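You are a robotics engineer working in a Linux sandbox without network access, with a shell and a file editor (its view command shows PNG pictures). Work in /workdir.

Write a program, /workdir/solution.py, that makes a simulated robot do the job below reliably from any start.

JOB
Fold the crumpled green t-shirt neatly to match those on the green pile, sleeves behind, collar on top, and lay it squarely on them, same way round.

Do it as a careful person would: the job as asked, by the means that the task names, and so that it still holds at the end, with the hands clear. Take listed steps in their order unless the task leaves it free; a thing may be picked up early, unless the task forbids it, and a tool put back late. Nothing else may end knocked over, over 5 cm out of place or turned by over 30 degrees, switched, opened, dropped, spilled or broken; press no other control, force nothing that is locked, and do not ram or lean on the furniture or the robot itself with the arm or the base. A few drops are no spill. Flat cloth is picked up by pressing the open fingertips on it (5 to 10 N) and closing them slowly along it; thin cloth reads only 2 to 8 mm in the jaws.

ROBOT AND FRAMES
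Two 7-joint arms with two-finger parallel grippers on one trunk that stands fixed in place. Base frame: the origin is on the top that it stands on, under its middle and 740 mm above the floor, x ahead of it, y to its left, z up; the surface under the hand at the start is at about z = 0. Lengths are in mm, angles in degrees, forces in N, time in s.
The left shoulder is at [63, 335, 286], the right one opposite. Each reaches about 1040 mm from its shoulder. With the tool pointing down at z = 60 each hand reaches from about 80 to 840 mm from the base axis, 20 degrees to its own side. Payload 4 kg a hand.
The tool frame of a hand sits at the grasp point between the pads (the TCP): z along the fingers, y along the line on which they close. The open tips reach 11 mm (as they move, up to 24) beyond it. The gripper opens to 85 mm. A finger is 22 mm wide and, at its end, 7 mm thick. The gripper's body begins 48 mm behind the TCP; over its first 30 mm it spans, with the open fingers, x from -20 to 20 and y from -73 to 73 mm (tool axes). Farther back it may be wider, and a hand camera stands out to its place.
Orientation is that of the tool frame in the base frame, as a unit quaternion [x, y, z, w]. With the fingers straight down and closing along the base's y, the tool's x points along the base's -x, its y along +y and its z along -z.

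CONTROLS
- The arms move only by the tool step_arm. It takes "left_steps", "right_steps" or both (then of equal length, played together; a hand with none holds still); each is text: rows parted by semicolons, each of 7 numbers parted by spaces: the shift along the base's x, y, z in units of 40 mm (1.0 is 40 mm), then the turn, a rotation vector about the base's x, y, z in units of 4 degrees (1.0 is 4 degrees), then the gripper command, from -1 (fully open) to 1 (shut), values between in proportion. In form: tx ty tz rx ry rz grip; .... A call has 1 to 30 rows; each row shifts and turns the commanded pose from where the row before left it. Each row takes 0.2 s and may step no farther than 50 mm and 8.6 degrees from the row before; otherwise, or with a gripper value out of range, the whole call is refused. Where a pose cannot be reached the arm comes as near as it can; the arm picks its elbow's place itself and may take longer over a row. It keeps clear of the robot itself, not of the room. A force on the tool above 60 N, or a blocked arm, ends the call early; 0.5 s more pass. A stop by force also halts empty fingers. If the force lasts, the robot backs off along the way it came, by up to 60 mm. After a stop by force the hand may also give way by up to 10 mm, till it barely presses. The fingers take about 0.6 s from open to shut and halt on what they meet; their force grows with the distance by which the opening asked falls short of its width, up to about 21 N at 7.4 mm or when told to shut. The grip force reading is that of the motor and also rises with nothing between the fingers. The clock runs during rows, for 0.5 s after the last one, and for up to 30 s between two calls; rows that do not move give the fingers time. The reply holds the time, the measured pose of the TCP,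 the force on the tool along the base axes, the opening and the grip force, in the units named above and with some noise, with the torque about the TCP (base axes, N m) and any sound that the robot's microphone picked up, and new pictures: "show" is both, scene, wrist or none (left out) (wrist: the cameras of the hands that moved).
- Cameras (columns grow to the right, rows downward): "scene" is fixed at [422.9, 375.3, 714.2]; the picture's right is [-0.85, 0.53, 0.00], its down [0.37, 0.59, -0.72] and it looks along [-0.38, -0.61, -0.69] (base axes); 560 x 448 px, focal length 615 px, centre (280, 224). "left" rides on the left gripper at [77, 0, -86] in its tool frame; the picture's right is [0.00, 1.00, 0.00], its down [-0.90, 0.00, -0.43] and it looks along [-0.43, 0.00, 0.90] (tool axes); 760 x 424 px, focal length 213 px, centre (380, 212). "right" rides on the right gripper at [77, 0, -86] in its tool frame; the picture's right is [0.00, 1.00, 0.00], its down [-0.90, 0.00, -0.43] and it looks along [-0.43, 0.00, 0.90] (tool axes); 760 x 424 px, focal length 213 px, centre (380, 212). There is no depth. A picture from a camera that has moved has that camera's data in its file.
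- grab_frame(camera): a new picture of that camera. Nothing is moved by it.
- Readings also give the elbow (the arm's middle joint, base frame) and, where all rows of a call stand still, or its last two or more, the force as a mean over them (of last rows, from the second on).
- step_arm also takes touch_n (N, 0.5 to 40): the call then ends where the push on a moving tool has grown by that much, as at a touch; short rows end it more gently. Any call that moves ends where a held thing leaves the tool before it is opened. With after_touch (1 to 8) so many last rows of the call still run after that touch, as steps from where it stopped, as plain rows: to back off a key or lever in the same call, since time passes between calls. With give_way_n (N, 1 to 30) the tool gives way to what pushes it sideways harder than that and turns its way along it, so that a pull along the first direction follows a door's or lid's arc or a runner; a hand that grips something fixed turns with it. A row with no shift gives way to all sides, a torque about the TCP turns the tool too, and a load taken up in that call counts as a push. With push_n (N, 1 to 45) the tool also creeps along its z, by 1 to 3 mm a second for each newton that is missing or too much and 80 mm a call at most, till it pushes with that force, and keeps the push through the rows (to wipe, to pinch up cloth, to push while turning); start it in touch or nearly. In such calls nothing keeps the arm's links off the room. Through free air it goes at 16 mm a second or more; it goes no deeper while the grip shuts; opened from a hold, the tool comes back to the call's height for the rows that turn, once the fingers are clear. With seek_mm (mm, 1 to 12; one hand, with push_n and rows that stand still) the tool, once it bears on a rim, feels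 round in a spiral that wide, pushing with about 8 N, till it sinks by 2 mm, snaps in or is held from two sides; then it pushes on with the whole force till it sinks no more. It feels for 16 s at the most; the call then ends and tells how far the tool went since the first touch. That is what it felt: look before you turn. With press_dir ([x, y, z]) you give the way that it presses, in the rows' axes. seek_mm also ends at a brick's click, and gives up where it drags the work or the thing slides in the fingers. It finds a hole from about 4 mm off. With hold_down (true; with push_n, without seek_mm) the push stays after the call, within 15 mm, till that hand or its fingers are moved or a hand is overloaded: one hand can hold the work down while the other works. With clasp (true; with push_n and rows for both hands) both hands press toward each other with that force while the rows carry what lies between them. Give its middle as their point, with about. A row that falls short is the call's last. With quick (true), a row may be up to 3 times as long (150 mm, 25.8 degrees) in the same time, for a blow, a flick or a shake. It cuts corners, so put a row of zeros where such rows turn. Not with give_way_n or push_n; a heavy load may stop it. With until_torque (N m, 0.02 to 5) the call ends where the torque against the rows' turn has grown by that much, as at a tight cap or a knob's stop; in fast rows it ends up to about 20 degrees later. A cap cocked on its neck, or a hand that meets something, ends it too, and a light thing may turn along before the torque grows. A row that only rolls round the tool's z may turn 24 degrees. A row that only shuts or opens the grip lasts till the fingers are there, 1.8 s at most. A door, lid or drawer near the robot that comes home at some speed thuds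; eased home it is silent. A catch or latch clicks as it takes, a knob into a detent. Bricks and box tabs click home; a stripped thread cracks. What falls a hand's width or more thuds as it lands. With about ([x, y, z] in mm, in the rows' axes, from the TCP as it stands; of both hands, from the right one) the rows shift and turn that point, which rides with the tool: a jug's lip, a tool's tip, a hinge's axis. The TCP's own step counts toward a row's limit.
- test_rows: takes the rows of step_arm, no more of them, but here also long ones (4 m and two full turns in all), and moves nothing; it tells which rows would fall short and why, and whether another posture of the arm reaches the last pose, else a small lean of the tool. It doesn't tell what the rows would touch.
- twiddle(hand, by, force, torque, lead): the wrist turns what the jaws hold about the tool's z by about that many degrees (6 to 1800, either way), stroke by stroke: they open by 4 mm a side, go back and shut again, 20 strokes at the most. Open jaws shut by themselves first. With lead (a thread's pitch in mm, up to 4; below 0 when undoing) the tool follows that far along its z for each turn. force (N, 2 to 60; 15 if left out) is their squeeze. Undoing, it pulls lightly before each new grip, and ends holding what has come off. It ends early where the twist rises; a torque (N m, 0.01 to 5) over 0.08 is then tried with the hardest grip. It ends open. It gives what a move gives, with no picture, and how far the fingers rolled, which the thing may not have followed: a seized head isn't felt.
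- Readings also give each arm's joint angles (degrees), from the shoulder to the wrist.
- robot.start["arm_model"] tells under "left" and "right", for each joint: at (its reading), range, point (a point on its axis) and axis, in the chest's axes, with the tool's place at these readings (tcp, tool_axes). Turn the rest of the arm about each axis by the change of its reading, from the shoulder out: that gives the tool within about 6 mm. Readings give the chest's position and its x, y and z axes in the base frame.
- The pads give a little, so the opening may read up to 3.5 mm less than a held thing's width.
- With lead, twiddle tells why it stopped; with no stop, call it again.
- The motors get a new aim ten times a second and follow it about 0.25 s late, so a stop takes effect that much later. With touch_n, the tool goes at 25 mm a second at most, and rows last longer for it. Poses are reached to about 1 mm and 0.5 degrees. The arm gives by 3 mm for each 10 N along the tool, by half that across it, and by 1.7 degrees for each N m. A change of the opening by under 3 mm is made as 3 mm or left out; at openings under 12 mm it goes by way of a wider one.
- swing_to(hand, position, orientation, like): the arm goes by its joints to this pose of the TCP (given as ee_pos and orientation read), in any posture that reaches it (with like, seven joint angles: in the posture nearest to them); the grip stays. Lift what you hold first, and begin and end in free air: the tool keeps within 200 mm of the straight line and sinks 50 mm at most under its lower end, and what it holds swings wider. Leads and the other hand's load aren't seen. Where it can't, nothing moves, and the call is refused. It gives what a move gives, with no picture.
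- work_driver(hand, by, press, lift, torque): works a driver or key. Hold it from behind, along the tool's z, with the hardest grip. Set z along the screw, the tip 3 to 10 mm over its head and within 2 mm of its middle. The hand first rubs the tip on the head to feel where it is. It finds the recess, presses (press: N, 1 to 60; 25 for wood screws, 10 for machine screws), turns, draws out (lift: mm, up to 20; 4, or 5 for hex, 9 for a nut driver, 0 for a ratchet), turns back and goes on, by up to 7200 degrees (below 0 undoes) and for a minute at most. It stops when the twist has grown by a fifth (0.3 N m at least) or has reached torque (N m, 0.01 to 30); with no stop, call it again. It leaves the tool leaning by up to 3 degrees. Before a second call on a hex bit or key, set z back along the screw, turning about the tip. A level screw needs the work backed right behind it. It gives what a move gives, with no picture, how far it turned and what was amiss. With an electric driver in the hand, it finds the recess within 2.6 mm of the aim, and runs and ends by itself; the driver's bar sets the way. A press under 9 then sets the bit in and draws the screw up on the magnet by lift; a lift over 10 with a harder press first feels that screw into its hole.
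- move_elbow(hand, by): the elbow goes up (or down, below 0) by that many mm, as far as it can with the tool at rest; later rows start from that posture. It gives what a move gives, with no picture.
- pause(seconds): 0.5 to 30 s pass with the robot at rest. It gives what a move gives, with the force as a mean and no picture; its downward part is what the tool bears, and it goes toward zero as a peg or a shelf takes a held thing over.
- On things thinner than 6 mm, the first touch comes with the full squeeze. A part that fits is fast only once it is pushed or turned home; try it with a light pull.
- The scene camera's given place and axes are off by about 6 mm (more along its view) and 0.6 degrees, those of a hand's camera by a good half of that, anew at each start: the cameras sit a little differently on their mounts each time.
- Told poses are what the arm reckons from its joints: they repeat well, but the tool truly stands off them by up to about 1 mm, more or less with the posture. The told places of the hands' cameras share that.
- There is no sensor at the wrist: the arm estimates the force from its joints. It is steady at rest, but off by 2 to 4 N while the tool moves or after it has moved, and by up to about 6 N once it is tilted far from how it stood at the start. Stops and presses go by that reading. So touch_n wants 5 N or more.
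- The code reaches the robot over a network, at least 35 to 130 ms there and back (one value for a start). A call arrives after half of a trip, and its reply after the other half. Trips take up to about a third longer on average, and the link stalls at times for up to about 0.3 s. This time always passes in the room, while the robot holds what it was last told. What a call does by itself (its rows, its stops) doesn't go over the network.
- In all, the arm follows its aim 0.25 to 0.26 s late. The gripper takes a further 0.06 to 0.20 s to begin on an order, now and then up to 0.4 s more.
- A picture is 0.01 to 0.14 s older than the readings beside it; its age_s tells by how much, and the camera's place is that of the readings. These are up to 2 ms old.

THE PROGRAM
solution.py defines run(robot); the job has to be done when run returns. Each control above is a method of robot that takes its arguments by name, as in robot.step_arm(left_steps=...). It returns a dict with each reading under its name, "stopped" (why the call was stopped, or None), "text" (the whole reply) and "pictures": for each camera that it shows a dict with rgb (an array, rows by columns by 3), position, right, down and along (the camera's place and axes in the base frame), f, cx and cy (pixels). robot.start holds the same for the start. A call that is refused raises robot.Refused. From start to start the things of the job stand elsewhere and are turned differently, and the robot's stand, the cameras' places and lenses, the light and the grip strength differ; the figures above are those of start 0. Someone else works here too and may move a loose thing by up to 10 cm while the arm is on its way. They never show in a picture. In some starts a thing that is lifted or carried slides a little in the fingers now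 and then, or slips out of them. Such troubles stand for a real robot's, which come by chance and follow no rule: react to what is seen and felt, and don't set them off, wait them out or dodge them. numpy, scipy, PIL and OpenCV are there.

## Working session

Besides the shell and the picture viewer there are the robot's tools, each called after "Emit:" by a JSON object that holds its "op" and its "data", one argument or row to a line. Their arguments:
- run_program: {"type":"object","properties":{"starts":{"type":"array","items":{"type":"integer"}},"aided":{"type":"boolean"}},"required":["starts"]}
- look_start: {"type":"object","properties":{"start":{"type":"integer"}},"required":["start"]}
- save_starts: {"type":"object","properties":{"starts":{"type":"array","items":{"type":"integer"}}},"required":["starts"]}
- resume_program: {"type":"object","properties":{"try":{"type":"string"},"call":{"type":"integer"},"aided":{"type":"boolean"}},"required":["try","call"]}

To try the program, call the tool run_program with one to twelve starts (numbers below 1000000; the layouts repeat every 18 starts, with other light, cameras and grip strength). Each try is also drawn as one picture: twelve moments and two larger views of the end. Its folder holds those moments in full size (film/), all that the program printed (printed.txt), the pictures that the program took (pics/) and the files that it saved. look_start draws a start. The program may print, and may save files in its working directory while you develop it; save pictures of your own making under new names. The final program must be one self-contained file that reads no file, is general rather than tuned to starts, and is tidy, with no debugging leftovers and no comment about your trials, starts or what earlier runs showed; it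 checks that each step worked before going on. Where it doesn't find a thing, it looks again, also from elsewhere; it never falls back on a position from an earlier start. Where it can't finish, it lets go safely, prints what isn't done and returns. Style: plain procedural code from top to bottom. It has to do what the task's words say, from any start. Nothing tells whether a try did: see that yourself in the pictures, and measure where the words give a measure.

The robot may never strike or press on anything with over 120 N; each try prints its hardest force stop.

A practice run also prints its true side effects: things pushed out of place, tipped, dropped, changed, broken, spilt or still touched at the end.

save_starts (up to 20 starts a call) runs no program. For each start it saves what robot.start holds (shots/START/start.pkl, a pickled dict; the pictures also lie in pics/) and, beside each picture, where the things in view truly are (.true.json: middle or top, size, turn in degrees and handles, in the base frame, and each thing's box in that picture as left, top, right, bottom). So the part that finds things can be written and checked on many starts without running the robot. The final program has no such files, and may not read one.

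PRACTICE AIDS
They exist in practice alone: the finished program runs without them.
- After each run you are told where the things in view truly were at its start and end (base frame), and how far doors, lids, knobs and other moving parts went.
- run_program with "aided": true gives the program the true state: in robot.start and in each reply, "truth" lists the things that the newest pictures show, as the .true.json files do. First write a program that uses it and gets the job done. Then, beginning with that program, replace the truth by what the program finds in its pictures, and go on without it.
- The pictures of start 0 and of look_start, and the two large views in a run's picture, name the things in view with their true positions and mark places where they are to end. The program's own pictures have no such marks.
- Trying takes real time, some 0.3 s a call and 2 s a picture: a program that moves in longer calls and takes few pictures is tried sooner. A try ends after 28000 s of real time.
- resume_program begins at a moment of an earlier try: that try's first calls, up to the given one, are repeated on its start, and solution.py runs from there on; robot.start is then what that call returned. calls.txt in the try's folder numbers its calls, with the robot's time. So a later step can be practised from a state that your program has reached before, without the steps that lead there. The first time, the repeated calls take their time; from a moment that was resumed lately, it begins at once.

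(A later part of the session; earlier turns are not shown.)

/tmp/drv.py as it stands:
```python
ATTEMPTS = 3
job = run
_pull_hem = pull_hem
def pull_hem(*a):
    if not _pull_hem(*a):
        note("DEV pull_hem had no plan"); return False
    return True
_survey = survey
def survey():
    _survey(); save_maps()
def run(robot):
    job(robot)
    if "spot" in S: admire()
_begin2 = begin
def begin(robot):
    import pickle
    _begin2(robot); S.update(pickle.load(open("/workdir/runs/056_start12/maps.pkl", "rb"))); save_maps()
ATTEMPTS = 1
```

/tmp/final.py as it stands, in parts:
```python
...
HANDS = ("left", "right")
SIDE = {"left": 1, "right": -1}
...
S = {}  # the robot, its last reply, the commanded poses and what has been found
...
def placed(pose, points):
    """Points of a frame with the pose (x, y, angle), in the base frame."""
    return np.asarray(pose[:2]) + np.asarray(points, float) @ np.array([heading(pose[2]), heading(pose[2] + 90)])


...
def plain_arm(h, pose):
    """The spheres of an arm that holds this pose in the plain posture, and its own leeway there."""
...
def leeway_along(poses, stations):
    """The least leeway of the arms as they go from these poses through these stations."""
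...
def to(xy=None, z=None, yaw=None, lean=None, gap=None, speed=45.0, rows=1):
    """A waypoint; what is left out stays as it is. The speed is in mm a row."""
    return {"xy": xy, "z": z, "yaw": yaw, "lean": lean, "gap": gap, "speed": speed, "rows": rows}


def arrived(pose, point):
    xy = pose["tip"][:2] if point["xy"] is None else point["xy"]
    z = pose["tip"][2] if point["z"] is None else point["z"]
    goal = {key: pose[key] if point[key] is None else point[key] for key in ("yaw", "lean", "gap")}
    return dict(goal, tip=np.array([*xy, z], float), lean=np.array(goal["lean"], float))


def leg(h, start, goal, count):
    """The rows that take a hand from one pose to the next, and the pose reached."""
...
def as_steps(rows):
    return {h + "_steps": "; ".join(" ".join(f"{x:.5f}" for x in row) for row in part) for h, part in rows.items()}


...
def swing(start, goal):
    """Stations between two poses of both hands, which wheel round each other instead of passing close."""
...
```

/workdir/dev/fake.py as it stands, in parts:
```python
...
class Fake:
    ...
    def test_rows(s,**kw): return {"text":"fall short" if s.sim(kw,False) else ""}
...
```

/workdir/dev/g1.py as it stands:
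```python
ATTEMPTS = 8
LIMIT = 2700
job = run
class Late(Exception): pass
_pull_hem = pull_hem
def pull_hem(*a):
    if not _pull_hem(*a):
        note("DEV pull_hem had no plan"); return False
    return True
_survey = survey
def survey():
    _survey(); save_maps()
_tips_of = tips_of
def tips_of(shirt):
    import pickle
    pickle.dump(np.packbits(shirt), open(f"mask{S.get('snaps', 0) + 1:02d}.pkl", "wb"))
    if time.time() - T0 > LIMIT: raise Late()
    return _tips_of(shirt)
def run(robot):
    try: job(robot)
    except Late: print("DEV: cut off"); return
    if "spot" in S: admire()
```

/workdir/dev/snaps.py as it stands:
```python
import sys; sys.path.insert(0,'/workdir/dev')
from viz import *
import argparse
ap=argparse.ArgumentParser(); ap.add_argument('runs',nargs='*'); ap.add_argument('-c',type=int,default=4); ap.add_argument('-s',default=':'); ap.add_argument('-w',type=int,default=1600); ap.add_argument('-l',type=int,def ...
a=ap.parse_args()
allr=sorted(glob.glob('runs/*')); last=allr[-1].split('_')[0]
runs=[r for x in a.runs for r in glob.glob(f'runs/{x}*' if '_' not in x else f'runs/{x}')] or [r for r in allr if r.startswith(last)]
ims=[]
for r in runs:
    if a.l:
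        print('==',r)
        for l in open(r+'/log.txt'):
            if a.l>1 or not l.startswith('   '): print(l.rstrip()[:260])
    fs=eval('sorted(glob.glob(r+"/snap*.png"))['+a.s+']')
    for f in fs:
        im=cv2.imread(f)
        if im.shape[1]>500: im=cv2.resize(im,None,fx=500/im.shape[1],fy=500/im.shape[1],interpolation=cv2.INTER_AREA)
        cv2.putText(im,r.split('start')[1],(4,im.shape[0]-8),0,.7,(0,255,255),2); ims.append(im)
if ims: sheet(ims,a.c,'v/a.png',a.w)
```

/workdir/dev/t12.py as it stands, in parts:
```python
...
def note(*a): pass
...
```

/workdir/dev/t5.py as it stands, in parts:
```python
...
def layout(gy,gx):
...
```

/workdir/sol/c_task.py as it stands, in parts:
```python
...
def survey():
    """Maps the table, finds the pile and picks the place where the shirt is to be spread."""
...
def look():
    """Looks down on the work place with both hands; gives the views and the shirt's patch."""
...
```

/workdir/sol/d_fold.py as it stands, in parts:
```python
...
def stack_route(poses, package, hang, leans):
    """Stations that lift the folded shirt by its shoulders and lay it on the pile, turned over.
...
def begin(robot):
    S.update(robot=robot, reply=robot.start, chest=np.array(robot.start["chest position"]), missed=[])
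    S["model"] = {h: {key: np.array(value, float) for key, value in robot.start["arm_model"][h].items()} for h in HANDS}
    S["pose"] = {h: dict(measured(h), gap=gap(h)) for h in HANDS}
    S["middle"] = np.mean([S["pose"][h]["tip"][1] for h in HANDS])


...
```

```bash
cd /workdir; python3 dev/snaps.py 064_start38 -c 6 -w 2000 -s 1:
```

```text
(no output)
```

View /workdir/v/a.png

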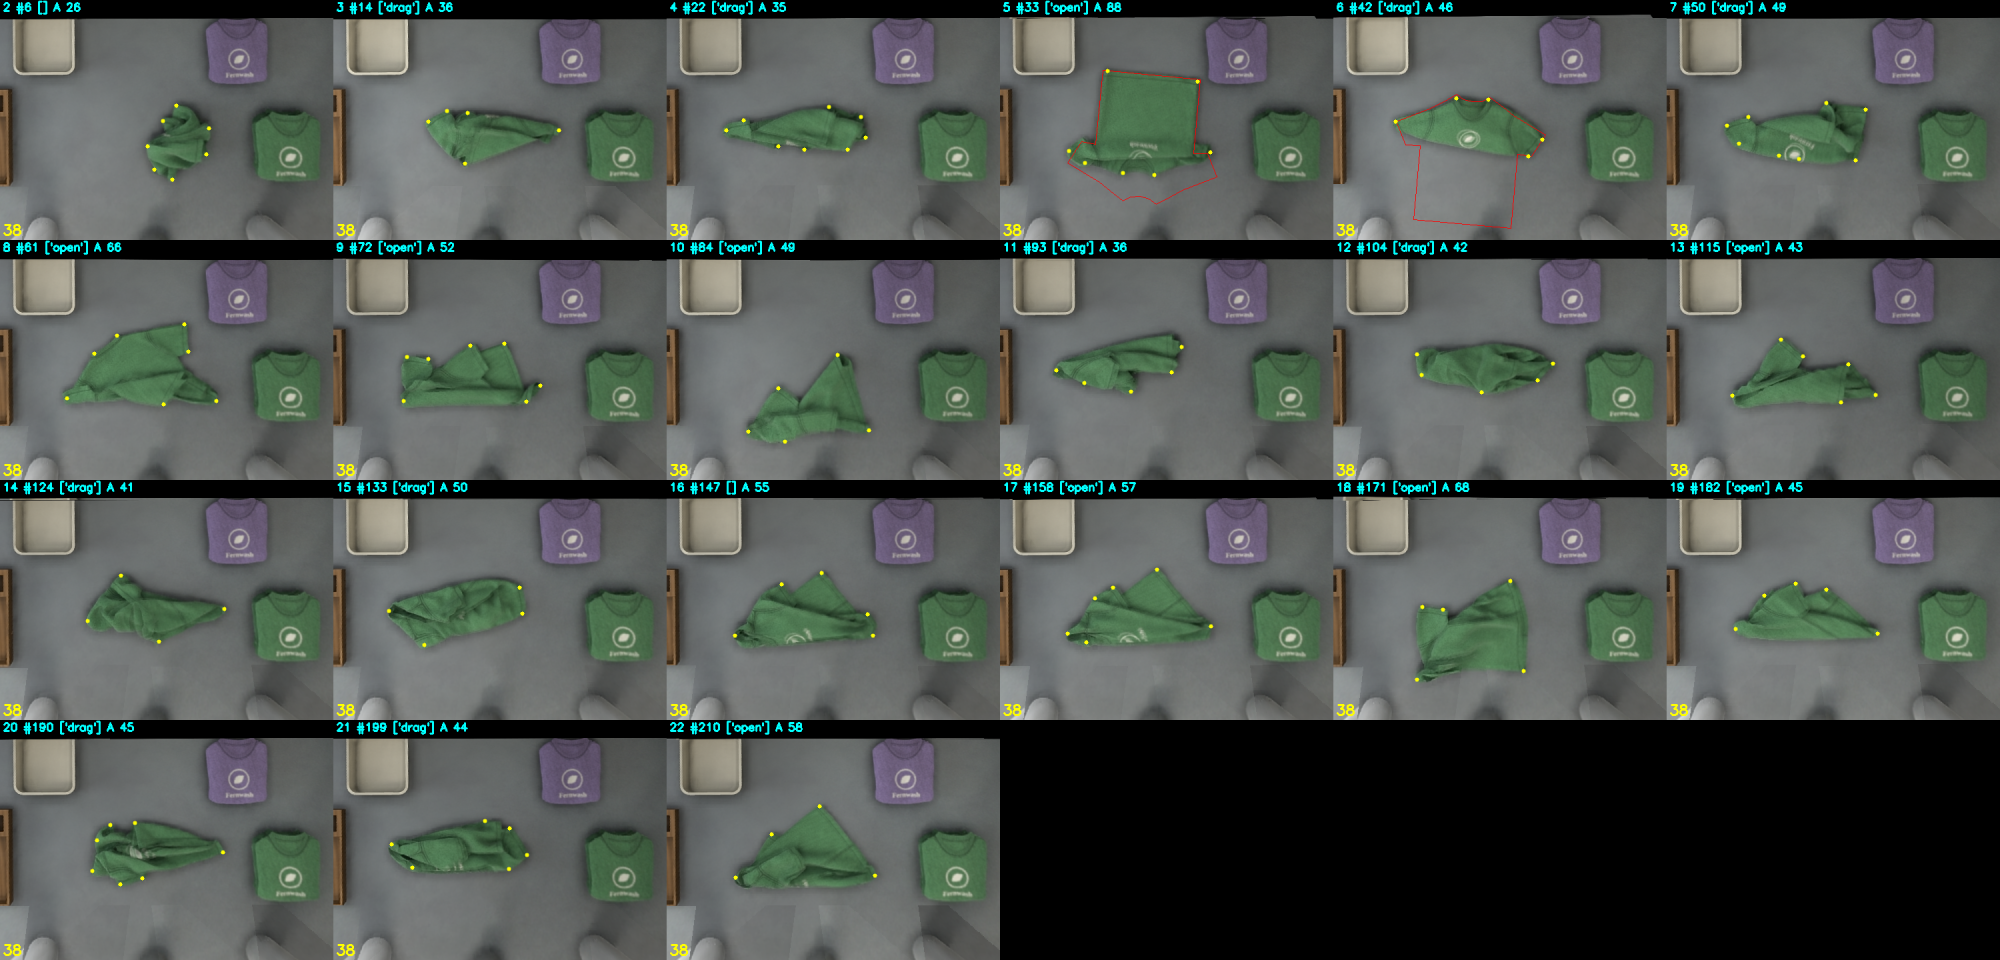

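```bash
cd /workdir; awk '/#33 /,/#44 /' runs/064_start38/log.txt | grep -v "^   #" | cut -c1-260; echo; for r in runs/064_*; do grep -A3 "^   up" $r/log.txt | grep -v "^   #" | grep -E "no plan|drag_out|up " | cut -c1-150| tr '\n' ' ' | sed 's/array//g; s/ up/\nup/g' | grep -E "no plan|drag_out" | sed "s/^/${r:14} /" ; done | cut -c1-250
```

```text
   truth [[518, -136, 6], [548, 141, 11], [293, 241, 17], [284, -166, 12]] neck [239.0, 45.0, 2.0] open 0.77 top 34.0
SPREAD ['open'] [151.7  36.7 354.5] skirt 1.0 [151.7  36.7 354.5] yoke 0.57 [502.6 111.2 212. ] area 87856 [3.2, 2.4]
   up True {'left': (array([ 295.7, -176.8]), 81.04980767591336), 'right': (array([306.9, 248.3]), -90.51842178674848)}
   no plan 0 0
drag_out left (array([ 295.7, -176.8]), 81.04980767591336)
   chosen 2 -44 44 [(-9, array([0.4, 2.5])), (165, array([0., 0.]))]
   truth [[449, 23, 6], [423, -65, 3], [346, -160, 6], [401, 268, 4]] neck [454.0, 39.0, 16.0] open 0.42 top 38.0
SPREAD ['drag'] [471.1  34.  175. ] skirt 0.63 [686.3 -75.6 169.3] yoke 0.87 [471.1  34.  175. ] area 45528 [2.0]
   up False {'left': (array([ 342. , -172.7]), 89.2946792333117), 'right': (array([395.6, 267.7]), -100.42779294878936)}
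   no plan 0 0
drag_out left (array([ 342. , -172.7]), 89.2946792333117)
   chosen 2 -44 44 [(-1, array([0. , 2.5])), (165, array([0., 0.]))]

38 up True {'left': (([ 295.7, -176.8]), 81.04980767591336), 'right': (([306.9, 248.3]), -90.51842178674848)}    no plan 0 0 drag_out left (([ 295.7, -176.8]), 81.04980767591336)   
38 up False {'left': (([ 342. , -172.7]), 89.2946792333117), 'right': (([395.6, 267.7]), -100.42779294878936)}    no plan 0 0 drag_out left (([ 342. , -172.7]), 89.2946792333117) 
42 up False {'left': (([ 540.6, -189.9]), 138.20182796422142), 'right': (([287.9, 169.4]), -68.7093799008501)}    no plan 0 0 drag_out right (([287.9, 169.4]), -68.7093799008501)   
42 up False {'left': (([ 271.7, -289.2]), 57.347588135758286), 'right': (([535.8,  70.6]), -136.94949122147884)}    no plan 0 0 drag_out right (([535.8,  70.6]), -136.94949122147884)   
42 up True {'left': (([ 301.1, -272.2]), 87.61733709722031), 'right': (([287.2, 158.7]), -67.92434620712314)}    no plan 0 0 drag_out right (([287.2, 158.7]), -67.92434620712314)   
45 up False {'left': (([517.3, -55.3]), 137.6476846932256), 'right': (([259.3, 317.9]), -68.26276586708988)}    no plan 0 0 drag_out left (([517.3, -55.3]), 137.6476846932256)   
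49 up False {'left': (([ 178.7, -153.2]), 28.08886381990858), 'right': (([612.8, -45.9]), -175.74056167915114)}    no plan 0 2 drag_out left (([ 178.7, -153.2]), 28.08886381990858)   
50 up True {'left': (([ 347.9, -168.8]), 75.21465186946453), 'right': (([362.1, 279.1]), -81.97773264030596)}    no plan 0 0 drag_out left (([ 347.9, -168.8]), 75.21465186946453)   
51 up True {'left': (([ 373.6, -230.1]), 78.73918261354102), 'right': (([383.4, 156.6]), -86.57862489992169)}    no plan 0 0 drag_out right (([383.4, 156.6]), -86.57862489992169)   
53 up True {'left': (([ 359.1, -282.3]), 70.18968660873159), 'right': (([354.5, 154.6]), -74.38901146632038)}    no plan 0 0 drag_out right (([354.5, 154.6]), -74.38901146632038)   
```

```bash
cd /workdir; cat dev/t5.py; cat dev/mk.sh dev/res.sh; for r in runs/054_start1 runs/060_* runs/063_* runs/064_*; do echo $r $(grep -E "^pile" $r/log.txt | head -1 | cut -c1-50) $(awk '/CHECK the folded/,/INSPECT/' $r/log.txt | grep -c test_rows) $(awk '/CHECK the folded/,/INSPECT/' $r/log.txt | grep -E "chosen|no plan" | cut -c1-22); done
```

```text
from fake import *
def layout(gy,gx):
    rb=setup('../runs/042_start1/maps.pkl'); dy=gy+432; dx=gx-284
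    for k in ("things","room"): S[k]=np.roll(S[k],(dx//2,dy//2),(0,1))
    S["walls"]=np.minimum(688+dx-GRID[...,0],GRID[...,1]-(gy-208)); 
    for h in HANDS:
        own, other, trunk = (np.linalg.norm(GRID - at, axis=2) for at in (SHOULDER[h][:2], SHOULDER[OTHER[h]][:2], (0, 0)))
        S["low"][h] = np.minimum.reduce([own - 165, 710 - own, other - 150, trunk - 125, S["walls"] - 55, GRID[..., 0] - 140])
        S["high"][h] = np.minimum.reduce([own - 150, 800 - own, other - 170, trunk - 140, S["walls"] - 60, GRID[..., 0] - 115])
    S["pile"].update(pose=np.array([gx,gy,180.]),size=np.array([197,177.]),top=60,mask=np.roll(S["pile"]["mask"],(dx//2,dy//2),(0,1)))
    S["things"][:45]=False; S["pile height"]=60
    map_room(np.zeros_like(S["things"]),[S["pile"]["mask"]])
    del S["spot"]; pick_spot(); rest(rb); return rb
LAY=((-632,284),(-582,334),(-482,284),(-482,334),(-432,284),(-432,334),(-382,334),(-332,284),(-282,284))
if __name__=="__main__":
  for gy,gx in LAY[:int(sys.argv[2]) if len(sys.argv)>2 else 9]:
    print("==",gy,gx,end=" "); rb=layout(gy,gx); pose=S["spot"].copy()
    pk=lambda d:(drawn(placed(pose+(d,0,0),outline_with([1,-1],88,210))),pose+(d,0,0))
    for name,f in [x for x in (("+",lambda:fold_side(drawn(placed(pose,OUTLINE)),pose,1,88)),("-",lambda:fold_side(drawn(placed(pose,OUTLINE)),pose,-1,88)),("B",lambda:fold_in_half(drawn(placed(pose,outline_with([1,-1],88))),pose)),("T",lambda:perform(plan_stack(*pk(0),68))),("S",lambda:slide_out(*pk(0),110)),("U",lambda:perform(plan_stack(*pk(110),68)))) if x[0] in sys.argv[1]]:
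        rest(rb); t=time.time(); print(name,end="")
        try: f()
        except Trouble as e: print(e)
#!/bin/bash
# usage: mk.sh driver
cd /workdir; cat sol/a_motion.py sol/b_vision.py sol/c_task.py sol/d_fold.py sol/z_debug.py $1 > solution.py; python3 -c "import solution" && echo built
#!/bin/bash
# usage: res.sh RUN [extra driver]  -> solution.py that goes on with RUN's maps
cd /workdir; cat dev/g1.py > /tmp/drv.py; cat >> /tmp/drv.py <<EOT
_begin2 = begin
def begin(robot):
    import pickle
    _begin2(robot); S.update(pickle.load(open("/workdir/runs/$1/maps.pkl", "rb"))); save_maps()
EOT
[ -n "$2" ] && cat $2 >> /tmp/drv.py
dev/mk.sh /tmp/drv.py
runs/054_start1 pile 51 (array([ 281.3, -432.1, -178.5]), array([1 0
runs/060_start21 pile 57 (array([ 281.6, -337.3, -178.5]), array([1 0 chosen 209 -24 28 [
runs/060_start23 pile 62 (array([ 332., -380., -180.]), array([194. 0
runs/060_start25 pile 63 (array([ 280.3, -638.8, -178. ]), array([1 0 no plan 0 0 no plan 0 0 chosen 12 -43 55 [( chosen 18 -3 12 [(8
runs/063_start23 pile 62 (array([ 332., -381., -180.]), array([194. 0 chosen 276 -14 18 [
runs/063_start34 pile 50 (array([ 329., -581., -180.]), array([196. 0
runs/063_start36 pile 55 (array([ 280.2, -484.2, -178.5]), array([1 0 no plan 0 0 no plan 0 0 chosen 18 -43 55 [( chosen 58 -11 15 [(
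runs/064_start37 pile 48 (array([ 281.1, -435.9, -177.5]), array([1 44 no plan 8 32 no plan 12 32 chosen 18 -43 55 [( no plan 12 64 no plan 12 64 chosen 1 -44 46 [(1 chosen 2 -44 100 [( chosen 9 -28 28 [(6 chosen 13 -30 31 [( chosen 4 -10 11 [(8
runs/064_start38 pile 50 (array([ 334., -386., -180.]), array([194. 0
runs/064_start42 pile 59 (array([ 338.9, -480.8, -178. ]), array([1 0
runs/064_start44 pile 58 (array([ 285., -632., -180.]), array([196. 0 no plan 0 0 no plan 0 0 chosen 10 -43 52 [( chosen 55 -9 13 [(2
runs/064_start45 pile 67 (array([ 284., -331., -180.]), array([194. 0 no plan 0 0 no plan 0 0 chosen 18 -43 55 [( chosen 123 -19 30 [
runs/064_start46 pile 57 (array([ 280., -329., -180.]), array([194. 0 no plan 0 0 no plan 0 0 chosen 18 -43 55 [( chosen 123 -8 12 [(
runs/064_start47 pile 62 (array([ 336.3, -385.1, -178. ]), array([1 0 chosen 174 -14 27 [
runs/064_start48 pile 64 (array([ 285. , -278.2, -179.7]), array([1 0 no plan 0 0 no plan 0 0 chosen 18 -43 55 [( chosen 123 -16 28 [
runs/064_start49 pile 56 (array([ 330.5, -435.8, -177.5]), array([1 0 chosen 54 -19 32 [(
runs/064_start50 pile 60 (array([ 332.3, -387.5, -178.3]), array([1 0 chosen 114 -13 26 [
runs/064_start51 pile 57 (array([ 288.4, -485.2, -178.5]), array([1 0 chosen 22 -11 15 [(
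runs/064_start53 pile 60 (array([ 334.2, -486.4, -178.5]), array([1 0 chosen 33 -7 19 [(2
```

```bash
cd /workdir; sed -n 30,80p dev/fake.py; dev/mk.sh dev/g1.py; cat > dev/t13.py <<'E'
from t5 import *
gy,gx=int(sys.argv[1]),int(sys.argv[2])
rb=layout(gy,gx); pose=S["spot"].copy()+(110,0,0)
package=np.array([*placed(pose,(103,0)),pose[2]]); hang=141
names=["tip","f60","b+","b-","cam+","cam-"]+[f"h{b}" for b in range(135,340,50)]+[f"fore{i}" for i in range(6)]+[f"upper{i}" for i in range(6)]+[f"base{i}" for i in range(6)]
res=[]
for yl,yr in itertools.product((90,270),(90,270)):
  poses={h:{"tip":np.array([*placed(package,(-40,68*SIDE[h])),0]),"yaw":y,"lean":np.zeros(2),"gap":0} for h,y in zip(HANDS,(yl,yr))}
  for ls,lb,rs,rbk in itertools.product((0,10,22,36,48),(0,10,28,45,60),(0,10,22),(0,28,45,60)):
    st=stack_route(poses,package,hang,{"left":(ls,lb),"right":(rs,rbk)})
    p=poses; worst=(999,)
    for k,s in enumerate(st):
        p={h:arrived(p[h],s[h]) for h in HANDS}
        if k<4: continue
        (a,oa),(b,ob)=(plain_arm(h,p[h]) for h in HANDS)
        if a is None or b is None: worst=(-100,);break
        d=cdist(a[:,:3],b[:,:3])-a[:,None,3]-b[:,3]; i,j=np.unravel_index(d.argmin(),d.shape)
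        worst=min(worst,(d.min(),k,names[i],names[j]),(oa,k,"ownL",""),(ob,k,"ownR",""))
    res.append((round(worst[0]),yl,yr,ls,lb,rs,rbk,worst[1:]))
res.sort(reverse=True)
for r in res[:25]: print(r)
print()
for r in res:
    if r[0]>8 and r[6]==28 and r[4] in (28,10,0) and (r[3],r[5]) in ((10,10),(22,0),(0,22),(36,0)): print(r)
E
cd dev; time python3 t13.py -432 284
```

```text
        if commit: s.rows+=len(rows)
        return short
    def step_arm(s,**kw):
        keep=dict(S.get("predicted",{})); r=s.reply("out of reach" if s.sim(kw,True) else ""); S["predicted"]=keep; return r
    def test_rows(s,**kw): return {"text":"fall short" if s.sim(kw,False) else ""}
    def swing_to(s,hand,position,orientation,like):
        from scipy.optimize import least_squares
        R=Rot.from_quat(orientation).as_matrix()
        def f(q):
            p,a,t,T=linkage(hand,q); return np.r_[(t-position),300*rotation_vector(R@T.T),0.02*(q-like)]
        s.j[hand]=least_squares(f,np.array(like,float)).x; return s.reply()
def put(rb,poses):
    for h,p in poses.items():
        toward=azimuth(h,p["tip"]); A=attitude(p["yaw"],p["lean"])
        S["reply"]=rb.swing_to(h,p["tip"]-TIP*A[:,2],Rot.from_matrix(A).as_quat(),np.array([-SIDE[h]*toward,15,0,80,0,85,SIDE[h]*wrap(toward+180-p["yaw"])]))
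        S["pose"][h]=dict(measured(h),gap=85.)
def setup(maps):
    S.clear(); rb=Fake(); M.begin(rb); S.update(pickle.load(open(maps,'rb'))); rest(rb); return rb
def rest(rb):
    c=placed(S["spot"],(195,0)); put(rb,{h:upright(c+(0,150*SIDE[h]),400) for h in HANDS}); rb.rows=0; rb.wall=999
def explain(poses,stations):
    for st in [{}]+stations:
        poses={h:arrived(poses[h],st[h]) if h in st else poses[h] for h in HANDS}
        out=[];arms=[]
        for h in HANDS:
            p=poses[h]; arm,own=plain_arm(h,p); arms.append(arm)
            out.append(f"{h[0]} {p['tip']} y{p['yaw']:.0f} l{tilt_at(h,p)} "+("UNREACH" if arm is None else f"wall {off_walls(arm):.0f} trunk {off_trunk(arm):.0f} tw {2*(170-abs(p['yaw']-azimuth(h,p['tip'])-180)):.0f}"))
        print("    "," | ".join(out),"| apart",None if any(a is None for a in arms) else round(apart(*arms)))
built
spot [212. -12.   0.] 24
(21, 90, 90, 48, 60, 0, 28, (4, 'ownR', ''))
(21, 90, 90, 48, 60, 0, 0, (4, 'ownR', ''))
(21, 90, 90, 48, 45, 0, 28, (4, 'ownR', ''))
(21, 90, 90, 48, 45, 0, 0, (4, 'ownR', ''))
(21, 90, 90, 48, 28, 0, 28, (4, 'ownR', ''))
(21, 90, 90, 48, 28, 0, 0, (4, 'ownR', ''))
(21, 90, 90, 48, 10, 0, 28, (4, 'ownR', ''))
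(21, 90, 90, 48, 10, 0, 0, (4, 'ownR', ''))
(21, 90, 90, 36, 60, 0, 28, (4, 'ownR', ''))
(21, 90, 90, 36, 60, 0, 0, (4, 'ownR', ''))
(21, 90, 90, 36, 45, 0, 28, (4, 'ownR', ''))
(21, 90, 90, 36, 45, 0, 0, (4, 'ownR', ''))
(21, 90, 90, 36, 28, 0, 28, (4, 'ownR', ''))
(21, 90, 90, 36, 28, 0, 0, (4, 'ownR', ''))
(21, 90, 90, 22, 60, 0, 28, (4, 'ownR', ''))
(21, 90, 90, 22, 60, 0, 0, (4, 'ownR', ''))
(21, 90, 90, 22, 45, 0, 28, (4, 'ownR', ''))
(21, 90, 90, 22, 45, 0, 0, (4, 'ownR', ''))
(21, 90, 90, 22, 28, 0, 28, (4, 'ownR', ''))
(21, 90, 90, 22, 28, 0, 0, (4, 'ownR', ''))
(21, 90, 90, 10, 60, 0, 28, (4, 'ownR', ''))
(21, 90, 90, 10, 60, 0, 0, (4, 'ownR', ''))
(21, 90, 90, 10, 45, 0, 0, (4, 'ownR', ''))
(21, 90, 90, 0, 60, 0, 28, (4, 'ownR', ''))
(21, 90, 90, 0, 60, 0, 0, (4, 'ownR', ''))

(21, 90, 90, 36, 28, 0, 28, (4, 'ownR', ''))
(21, 90, 90, 22, 28, 0, 28, (4, 'ownR', ''))
(19, 90, 90, 36, 10, 0, 28, (6, 'b+', 'upper5'))
(17, 90, 90, 22, 10, 0, 28, (6, 'b+', 'upper5'))
(10, 90, 90, 36, 0, 0, 28, (6, 'b+', 'upper5'))
real	0m10.091s
user	0m10.076s
sys	0m0.125s
```

```bash
cd /workdir; cat > dev/x_probe.py <<'E'
def run(robot):
    begin(robot); survey()
    look()
    S["pile height"] = 60
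    S["pile"]["pose"] = np.array([281, -434, -178.5])
    pose = S["spot"].copy() + (110, 0, 0)
    package = np.array([*placed(pose, (103, 0)), pose[2]]); hang = 141
    for yl, yr in itertools.product((270, 90), (90, 270)):
        poses = {h: {"tip": np.array([*placed(package, (-40, 68 * SIDE[h])), 0]), "yaw": y, "lean": np.array([0., -12. * SIDE[h]]) * (yl == 90 or yr == 270), "gap": 0} for h, y in zip(HANDS, (yl, yr))}
        for ls, lb, rs, rbk in itertools.product((10, 22, 36), (10, 28, 45, 60), (0, 10), (0, 28)):
            st = stack_route(poses, package, hang, {"left": (ls, lb), "right": (rs, rbk)})
            lee = leeway_along(poses, st[3:])
            if lee < -19: continue
            stations = swing(S["pose"], {h: dict(p, tip=p["tip"] + (0, 0, 100)) for h, p in poses.items()}) + [{h: to(p["tip"][:2], 0) for h, p in poses.items()}] + st
            rows = {}
            for h in HANDS:
                rows[h], p = [], S["pose"][h]
                for station in stations:
                    part, p = leg(h, p, arrived(p, station.get(h, to())), 1)
                    rows[h] += part
            try: text = robot.test_rows(**as_steps(rows))["text"]
            except robot.Refused as e: text = "REFUSED " + str(e)
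            note("PROBE", yl, yr, ls, lb, rs, rbk, round(lee), text[:330].replace("\n", " "))
E
dev/mk.sh dev/x_probe.py
```

```text
built
```

Emit:
{"op": "run_program", "data": {
  "starts": [37],
  "aided": true
}}

```text
start 37: the program ran to its end; ended at 40 s after 182 calls; force stops 0; side effects: none; picture: runs/065_start37/film.png
truly, at the start (base frame, mm): green t-shirt middle [280.0, -36.0, 22.0], its own corners (two of the hem, then the upper outer ends) [[221.0, -77.0, 17.0], [226.0, -46.0, 2.0], [281.0, -64.0, 1.0], [234.0, 71.0, 1.0]], the middle of its top edge [316.0, -22.0, 4.0], 23% lying open; folded green t-shirt middle [284.0, -432.0, 51.0], turned -90.0 degrees; folded green t-shirt middle [279.0, -431.0, 30.0], turned -89.0 degrees; folded purple t-shirt middle [554.0, -296.0, 30.0], turned -89.0 degrees; folded green t-shirt middle [285.0, -437.0, 10.0], turned -91.0 degrees; folded purple t-shirt middle [560.0, -302.0, 10.0], turned -91.0 degrees; peg basket middle [575.0, 260.0, 25.0], turned -90.0 degrees
truly, at the end (base frame, mm): green t-shirt middle [280.0, -36.0, 22.0], its own corners (two of the hem, then the upper outer ends) [[221.0, -77.0, 17.0], [226.0, -46.0, 2.0], [281.0, -64.0, 1.0], [234.0, 71.0, 1.0]], the middle of its top edge [316.0, -22.0, 4.0], 23% lying open; folded purple t-shirt middle [554.0, -296.0, 30.0], turned -89.0 degrees
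```

```bash
cd /workdir; grep PROBE runs/065_start37/log.txt | sed 's/ hand would fall short//g; s/the arm would//g; s/; no clear posture.*//; s/degrees//' | cut -c7-130 | sort -k7,7nr | awk '{print}' | head -120
```

```text
90 90 10 10 0 0 6 left: row 11 (row 11:  meet the other arm; short by 45.0 mm and 2.0 
90 90 10 10 0 28 6 left: row 11 (row 11:  meet the other arm; short by 45.0 mm and 2.0 
90 90 10 28 0 0 6 every row is in reach
90 90 10 28 0 28 6 every row is in reach
90 90 10 45 0 0 6 every row is in reach
90 90 10 45 0 28 6 every row is in reach
90 90 10 60 0 0 6 every row is in reach
90 90 10 60 0 28 6 every row is in reach
90 90 22 10 0 0 6 left: row 10, 11 (row 10:  meet the other arm; short by 11.0 mm and 1.0 
90 90 22 10 0 28 6 left: row 10, 11 (row 10:  meet the other arm; short by 11.0 mm and 1.0 
90 90 22 28 0 0 6 every row is in reach
90 90 22 28 0 28 6 every row is in reach
90 90 22 45 0 0 6 every row is in reach
90 90 22 45 0 28 6 every row is in reach
90 90 22 60 0 0 6 every row is in reach
90 90 22 60 0 28 6 every row is in reach
90 90 36 10 0 0 6 left: row 10, 11 (row 10:  meet the other arm; short by 17.0 mm and 1.0 
90 90 36 10 0 28 6 left: row 10, 11 (row 10:  meet the other arm; short by 17.0 mm and 1.0 
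90 90 36 28 0 0 6 left: row 11 (row 11:  meet the other arm; short by 44.0 mm and 0.0 
90 90 36 28 0 28 6 left: row 11 (row 11:  meet the other arm; short by 44.0 mm and 0.0 
90 90 36 45 0 0 6 every row is in reach
90 90 36 45 0 28 6 every row is in reach
90 90 36 60 0 0 6 every row is in reach
90 90 36 60 0 28 6 every row is in reach
270 270 10 10 0 0 -6 left: row 10, 11 (row 10:  meet the other arm; short by 5.0 mm and 0.0 
270 270 10 10 0 28 -6 left: row 10, 11 (row 10:  meet the other arm; short by 4.0 mm and 0.0 
270 270 10 10 10 0 -6 left: row 10, 11 (row 10:  meet the other arm; short by 6.0 mm and 0.0 
270 270 10 10 10 28 -6 left: row 10, 11 (row 10:  meet the other arm; short by 17.0 mm and 1.0 
270 270 10 28 0 0 -6 left: row 11 (row 11:  meet the other arm; short by 35.0 mm and 2.0 
270 270 10 28 0 28 -6 left: row 11 (row 11:  meet the other arm; short by 31.0 mm and 2.0 
270 270 10 28 10 0 -6 left: row 11 (row 11:  meet the other arm; short by 42.0 mm and 3.0 
270 270 10 28 10 28 -6 left: row 11 (row 11:  meet the other arm; short by 40.0 mm and 3.0 
270 270 10 45 0 0 -6 every row is in reach
270 270 10 45 0 28 -6 every row is in reach
270 270 10 45 10 0 -6 every row is in reach
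270 270 10 45 10 28 -6 every row is in reach
270 270 10 60 0 0 -6 every row is in reach
270 270 10 60 0 28 -6 every row is in reach
270 270 10 60 10 0 -6 every row is in reach
270 270 10 60 10 28 -6 every row is in reach
270 270 22 10 0 0 -6 left: row 10, 11 (row 10:  meet the other arm; short by 7.0 mm and 0.0 
270 270 22 10 0 28 -6 left: row 10, 11 (row 10:  meet the other arm; short by 20.0 mm and 1.0 
270 270 22 10 10 0 -6 left: row 10, 11 (row 10:  meet the other arm; short by 24.0 mm and 1.0 
270 270 22 10 10 28 -6 left: row 10, 11 (row 10:  meet the other arm; short by 23.0 mm and 1.0 
270 270 22 28 0 0 -6 left: row 10, 11 (row 10:  meet the other arm; short by 3.0 mm and 0.0 
270 270 22 28 0 28 -6 left: row 11 (row 11:  meet the other arm; short by 45.0 mm and 0.0 
270 270 22 28 10 0 -6 left: row 10, 11 (row 10:  meet the other arm; short by 6.0 mm and 1.0 
270 270 22 28 10 28 -6 left: row 10, 11 (row 10:  meet the other arm; short by 5.0 mm and 1.0 
270 270 22 45 0 0 -6 every row is in reach
270 270 22 45 0 28 -6 every row is in reach
270 270 22 45 10 0 -6 every row is in reach
270 270 22 45 10 28 -6 every row is in reach
270 270 22 60 0 0 -6 every row is in reach
270 270 22 60 0 28 -6 every row is in reach
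270 270 22 60 10 0 -6 every row is in reach
270 270 22 60 10 28 -6 every row is in reach
270 270 36 10 0 0 -6 left: row 10, 11 (row 10:  meet the other arm; short by 25.0 mm and 1.0 
270 270 36 10 0 28 -6 left: row 10, 11 (row 10:  meet the other arm; short by 25.0 mm and 1.0 
270 270 36 10 10 0 -6 left: row 10, 11 (row 10:  meet the other arm; short by 28.0 mm and 1.0 
270 270 36 10 10 28 -6 left: row 10, 11 (row 10:  meet the other arm; short by 26.0 mm and 1.0 
270 270 36 28 0 0 -6 left: row 10, 11 (row 10:  meet the other arm; short by 12.0 mm and 2.0 
270 270 36 28 0 28 -6 left: row 10, 11 (row 10:  meet the other arm; short by 11.0 mm and 2.0 
270 270 36 28 10 0 -6 left: row 10, 11 (row 10:  meet the other arm; short by 14.0 mm and 2.0 
270 270 36 28 10 28 -6 left: row 10, 11 (row 10:  meet the other arm; short by 12.0 mm and 2.0 
270 270 36 45 0 0 -6 every row is in reach
270 270 36 45 0 28 -6 every row is in reach
270 270 36 45 10 0 -6 every row is in reach
270 270 36 45 10 28 -6 every row is in reach
270 270 36 60 0 0 -6 every row is in reach
270 270 36 60 0 28 -6 every row is in reach
270 270 36 60 10 0 -6 every row is in reach
270 270 36 60 10 28 -6 every row is in reach
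270 90 10 10 0 0 -6 left: row 11 (row 11:  meet the other arm; short by 45.0 mm and 2.0 
270 90 10 10 0 28 -6 left: row 11 (row 11:  meet the other arm; short by 35.0 mm and 2.0 
270 90 10 28 0 0 -6 every row is in reach
270 90 10 28 0 28 -6 every row is in reach
270 90 10 45 0 0 -6 every row is in reach
270 90 10 45 0 28 -6 every row is in reach
270 90 10 60 0 0 -6 every row is in reach
270 90 10 60 0 28 -6 every row is in reach
270 90 22 10 0 0 -6 left: row 10, 11 (row 10:  meet the other arm; short by 10.0 mm and 0.0 
270 90 22 10 0 28 -6 left: row 10, 11 (row 10:  meet the other arm; short by 10.0 mm and 0.0 
270 90 22 28 0 0 -6 every row is in reach
270 90 22 28 0 28 -6 every row is in reach
270 90 22 45 0 0 -6 every row is in reach
270 90 22 45 0 28 -6 every row is in reach
270 90 22 60 0 0 -6 every row is in reach
270 90 22 60 0 28 -6 every row is in reach
270 90 36 10 0 0 -6 left: row 10, 11 (row 10:  meet the other arm; short by 16.0 mm and 1.0 
270 90 36 10 0 28 -6 left: row 10, 11 (row 10:  meet the other arm; short by 16.0 mm and 1.0 
270 90 36 28 0 0 -6 left: row 11 (row 11:  meet the other arm; short by 44.0 mm and 0.0 
270 90 36 28 0 28 -6 left: row 11 (row 11:  meet the other arm; short by 44.0 mm and 0.0 
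270 90 36 45 0 0 -6 every row is in reach
270 90 36 45 0 28 -6 every row is in reach
270 90 36 60 0 0 -6 every row is in reach
270 90 36 60 0 28 -6 every row is in reach
270 90 10 10 10 28 -12 left: row 10, 11 (row 10:  meet the other arm; short by 5.0 mm and 0.0 
270 90 10 28 10 28 -12 every row is in reach
270 90 10 45 10 28 -12 every row is in reach
270 90 10 60 10 28 -12 every row is in reach
270 90 22 10 10 28 -12 left: row 10, 11 (row 10:  meet the other arm; short by 12.0 mm and 1.0 
270 90 22 28 10 28 -12 left: row 11 (row 11:  meet the other arm; short by 30.0 mm and 0.0 
270 90 22 45 10 28 -12 every row is in reach
270 90 22 60 10 28 -12 every row is in reach
270 90 36 10 10 28 -12 left: row 10, 11 (row 10:  meet the other arm; short by 18.0 mm and 1.0 
270 90 36 28 10 28 -12 left: row 10, 11 (row 10:  meet the other arm; short by 3.0 mm and 0.0 
270 90 36 45 10 28 -12 every row is in reach
270 90 36 60 10 28 -12 every row is in reach
90 90 10 10 10 28 -12 left: row 10, 11 (row 10:  meet the other arm; short by 6.0 mm and 0.0 
90 90 10 28 10 28 -12 every row is in reach
90 90 10 45 10 28 -12 every row is in reach
90 90 10 60 10 28 -12 every row is in reach
90 90 22 10 10 28 -12 left: row 10, 11 (row 10:  meet the other arm; short by 13.0 mm and 1.0 
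90 90 22 28 10 28 -12 left: row 11 (row 11:  meet the other arm; short by 34.0 mm and 0.0 
90 90 22 45 10 28 -12 every row is in reach
90 90 22 60 10 28 -12 every row is in reach
90 90 36 10 10 28 -12 left: row 10, 11 (row 10:  meet the other arm; short by 19.0 mm and 1.0 
90 90 36 28 10 28 -12 left: row 10, 11 (row 10:  meet the other arm; short by 5.0 mm and 1.0 
90 90 36 45 10 28 -12 every row is in reach
90 90 36 60 10 28 -12 every row is in reach
```

```bash
cd /workdir; cat dev/ends.py; python3 dev/ends.py 064
```

```text
"""top view + scene view of each run's end, true pile outline drawn"""
import os
import sys; sys.path.insert(0,'/workdir/dev')
from viz import *
allr=sorted(glob.glob('runs/*')); last=allr[-1].split('_')[0]
runs=[r for x in (sys.argv[1:] or [last]) for r in sorted(glob.glob(f'runs/{x}*'))]
GY={-482:{0,6,15,17},-432:{1,13},-382:{2,5,11,14},-332:{3,9,10},-632:{4,7,8},-282:{12},-582:{16}}
ims=[]
for r in runs:
    if 'lies on the pile' not in open(r+'/printed.txt').read(): continue
    n=int(r.split('start')[1])%18; c=np.array([334 if n in (2,5,6,11,13,14,16,17) else 284,[y for y in GY if n in GY[y]][0]],float)
    fs=sorted(glob.glob(r+'/pics/*_right.png'),key=lambda f:int(f.split('/')[-1].split('_')[0]))
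    dev=os.path.exists(r+'/log.txt')
    p=load(fs[-2])
    im=ortho(p,80,c[0]-135,c[0]+135,c[1]-135,c[1]+135,res=0.75)
    im=np.clip(im*(120/np.median(im[120:240,120:240,1])),0,255).astype(np.uint8)
    cv2.rectangle(im,(int(180-90/.75),int(180-99.5/.75)),(int(180+90/.75),int(180+99.5/.75)),(0,0,255),1)
    cv2.putText(im,r[5:],(100,352),0,.5,(0,255,255),2)
    s=load(sorted(glob.glob(r+'/pics/*_scene.png'),key=lambda f:int(f.split('/')[-1].split('_')[0]))[-1]) if dev else None
    if dev:
        d=np.array([*c,50])-s['position']
        u,v=[int(s['c'+k]+s['f']*(d@s[a])/(d@s['along'])) for k,a in (('x','right'),('y','down'))]
        big=cv2.copyMakeBorder(s['rgb'][:,:,::-1],300,300,300,300,0)
        side=cv2.resize(big[v+200:v+400,u+200:u+400],(300,300),interpolation=cv2.INTER_CUBIC)
        im=np.hstack([im,cv2.copyMakeBorder(np.clip(side*1.3,0,255).astype(np.uint8),30,im.shape[0]-330,0,0,0)])
    ims.append(im)
sheet(ims,3 if dev else 5,'v/a.png',1980)
```

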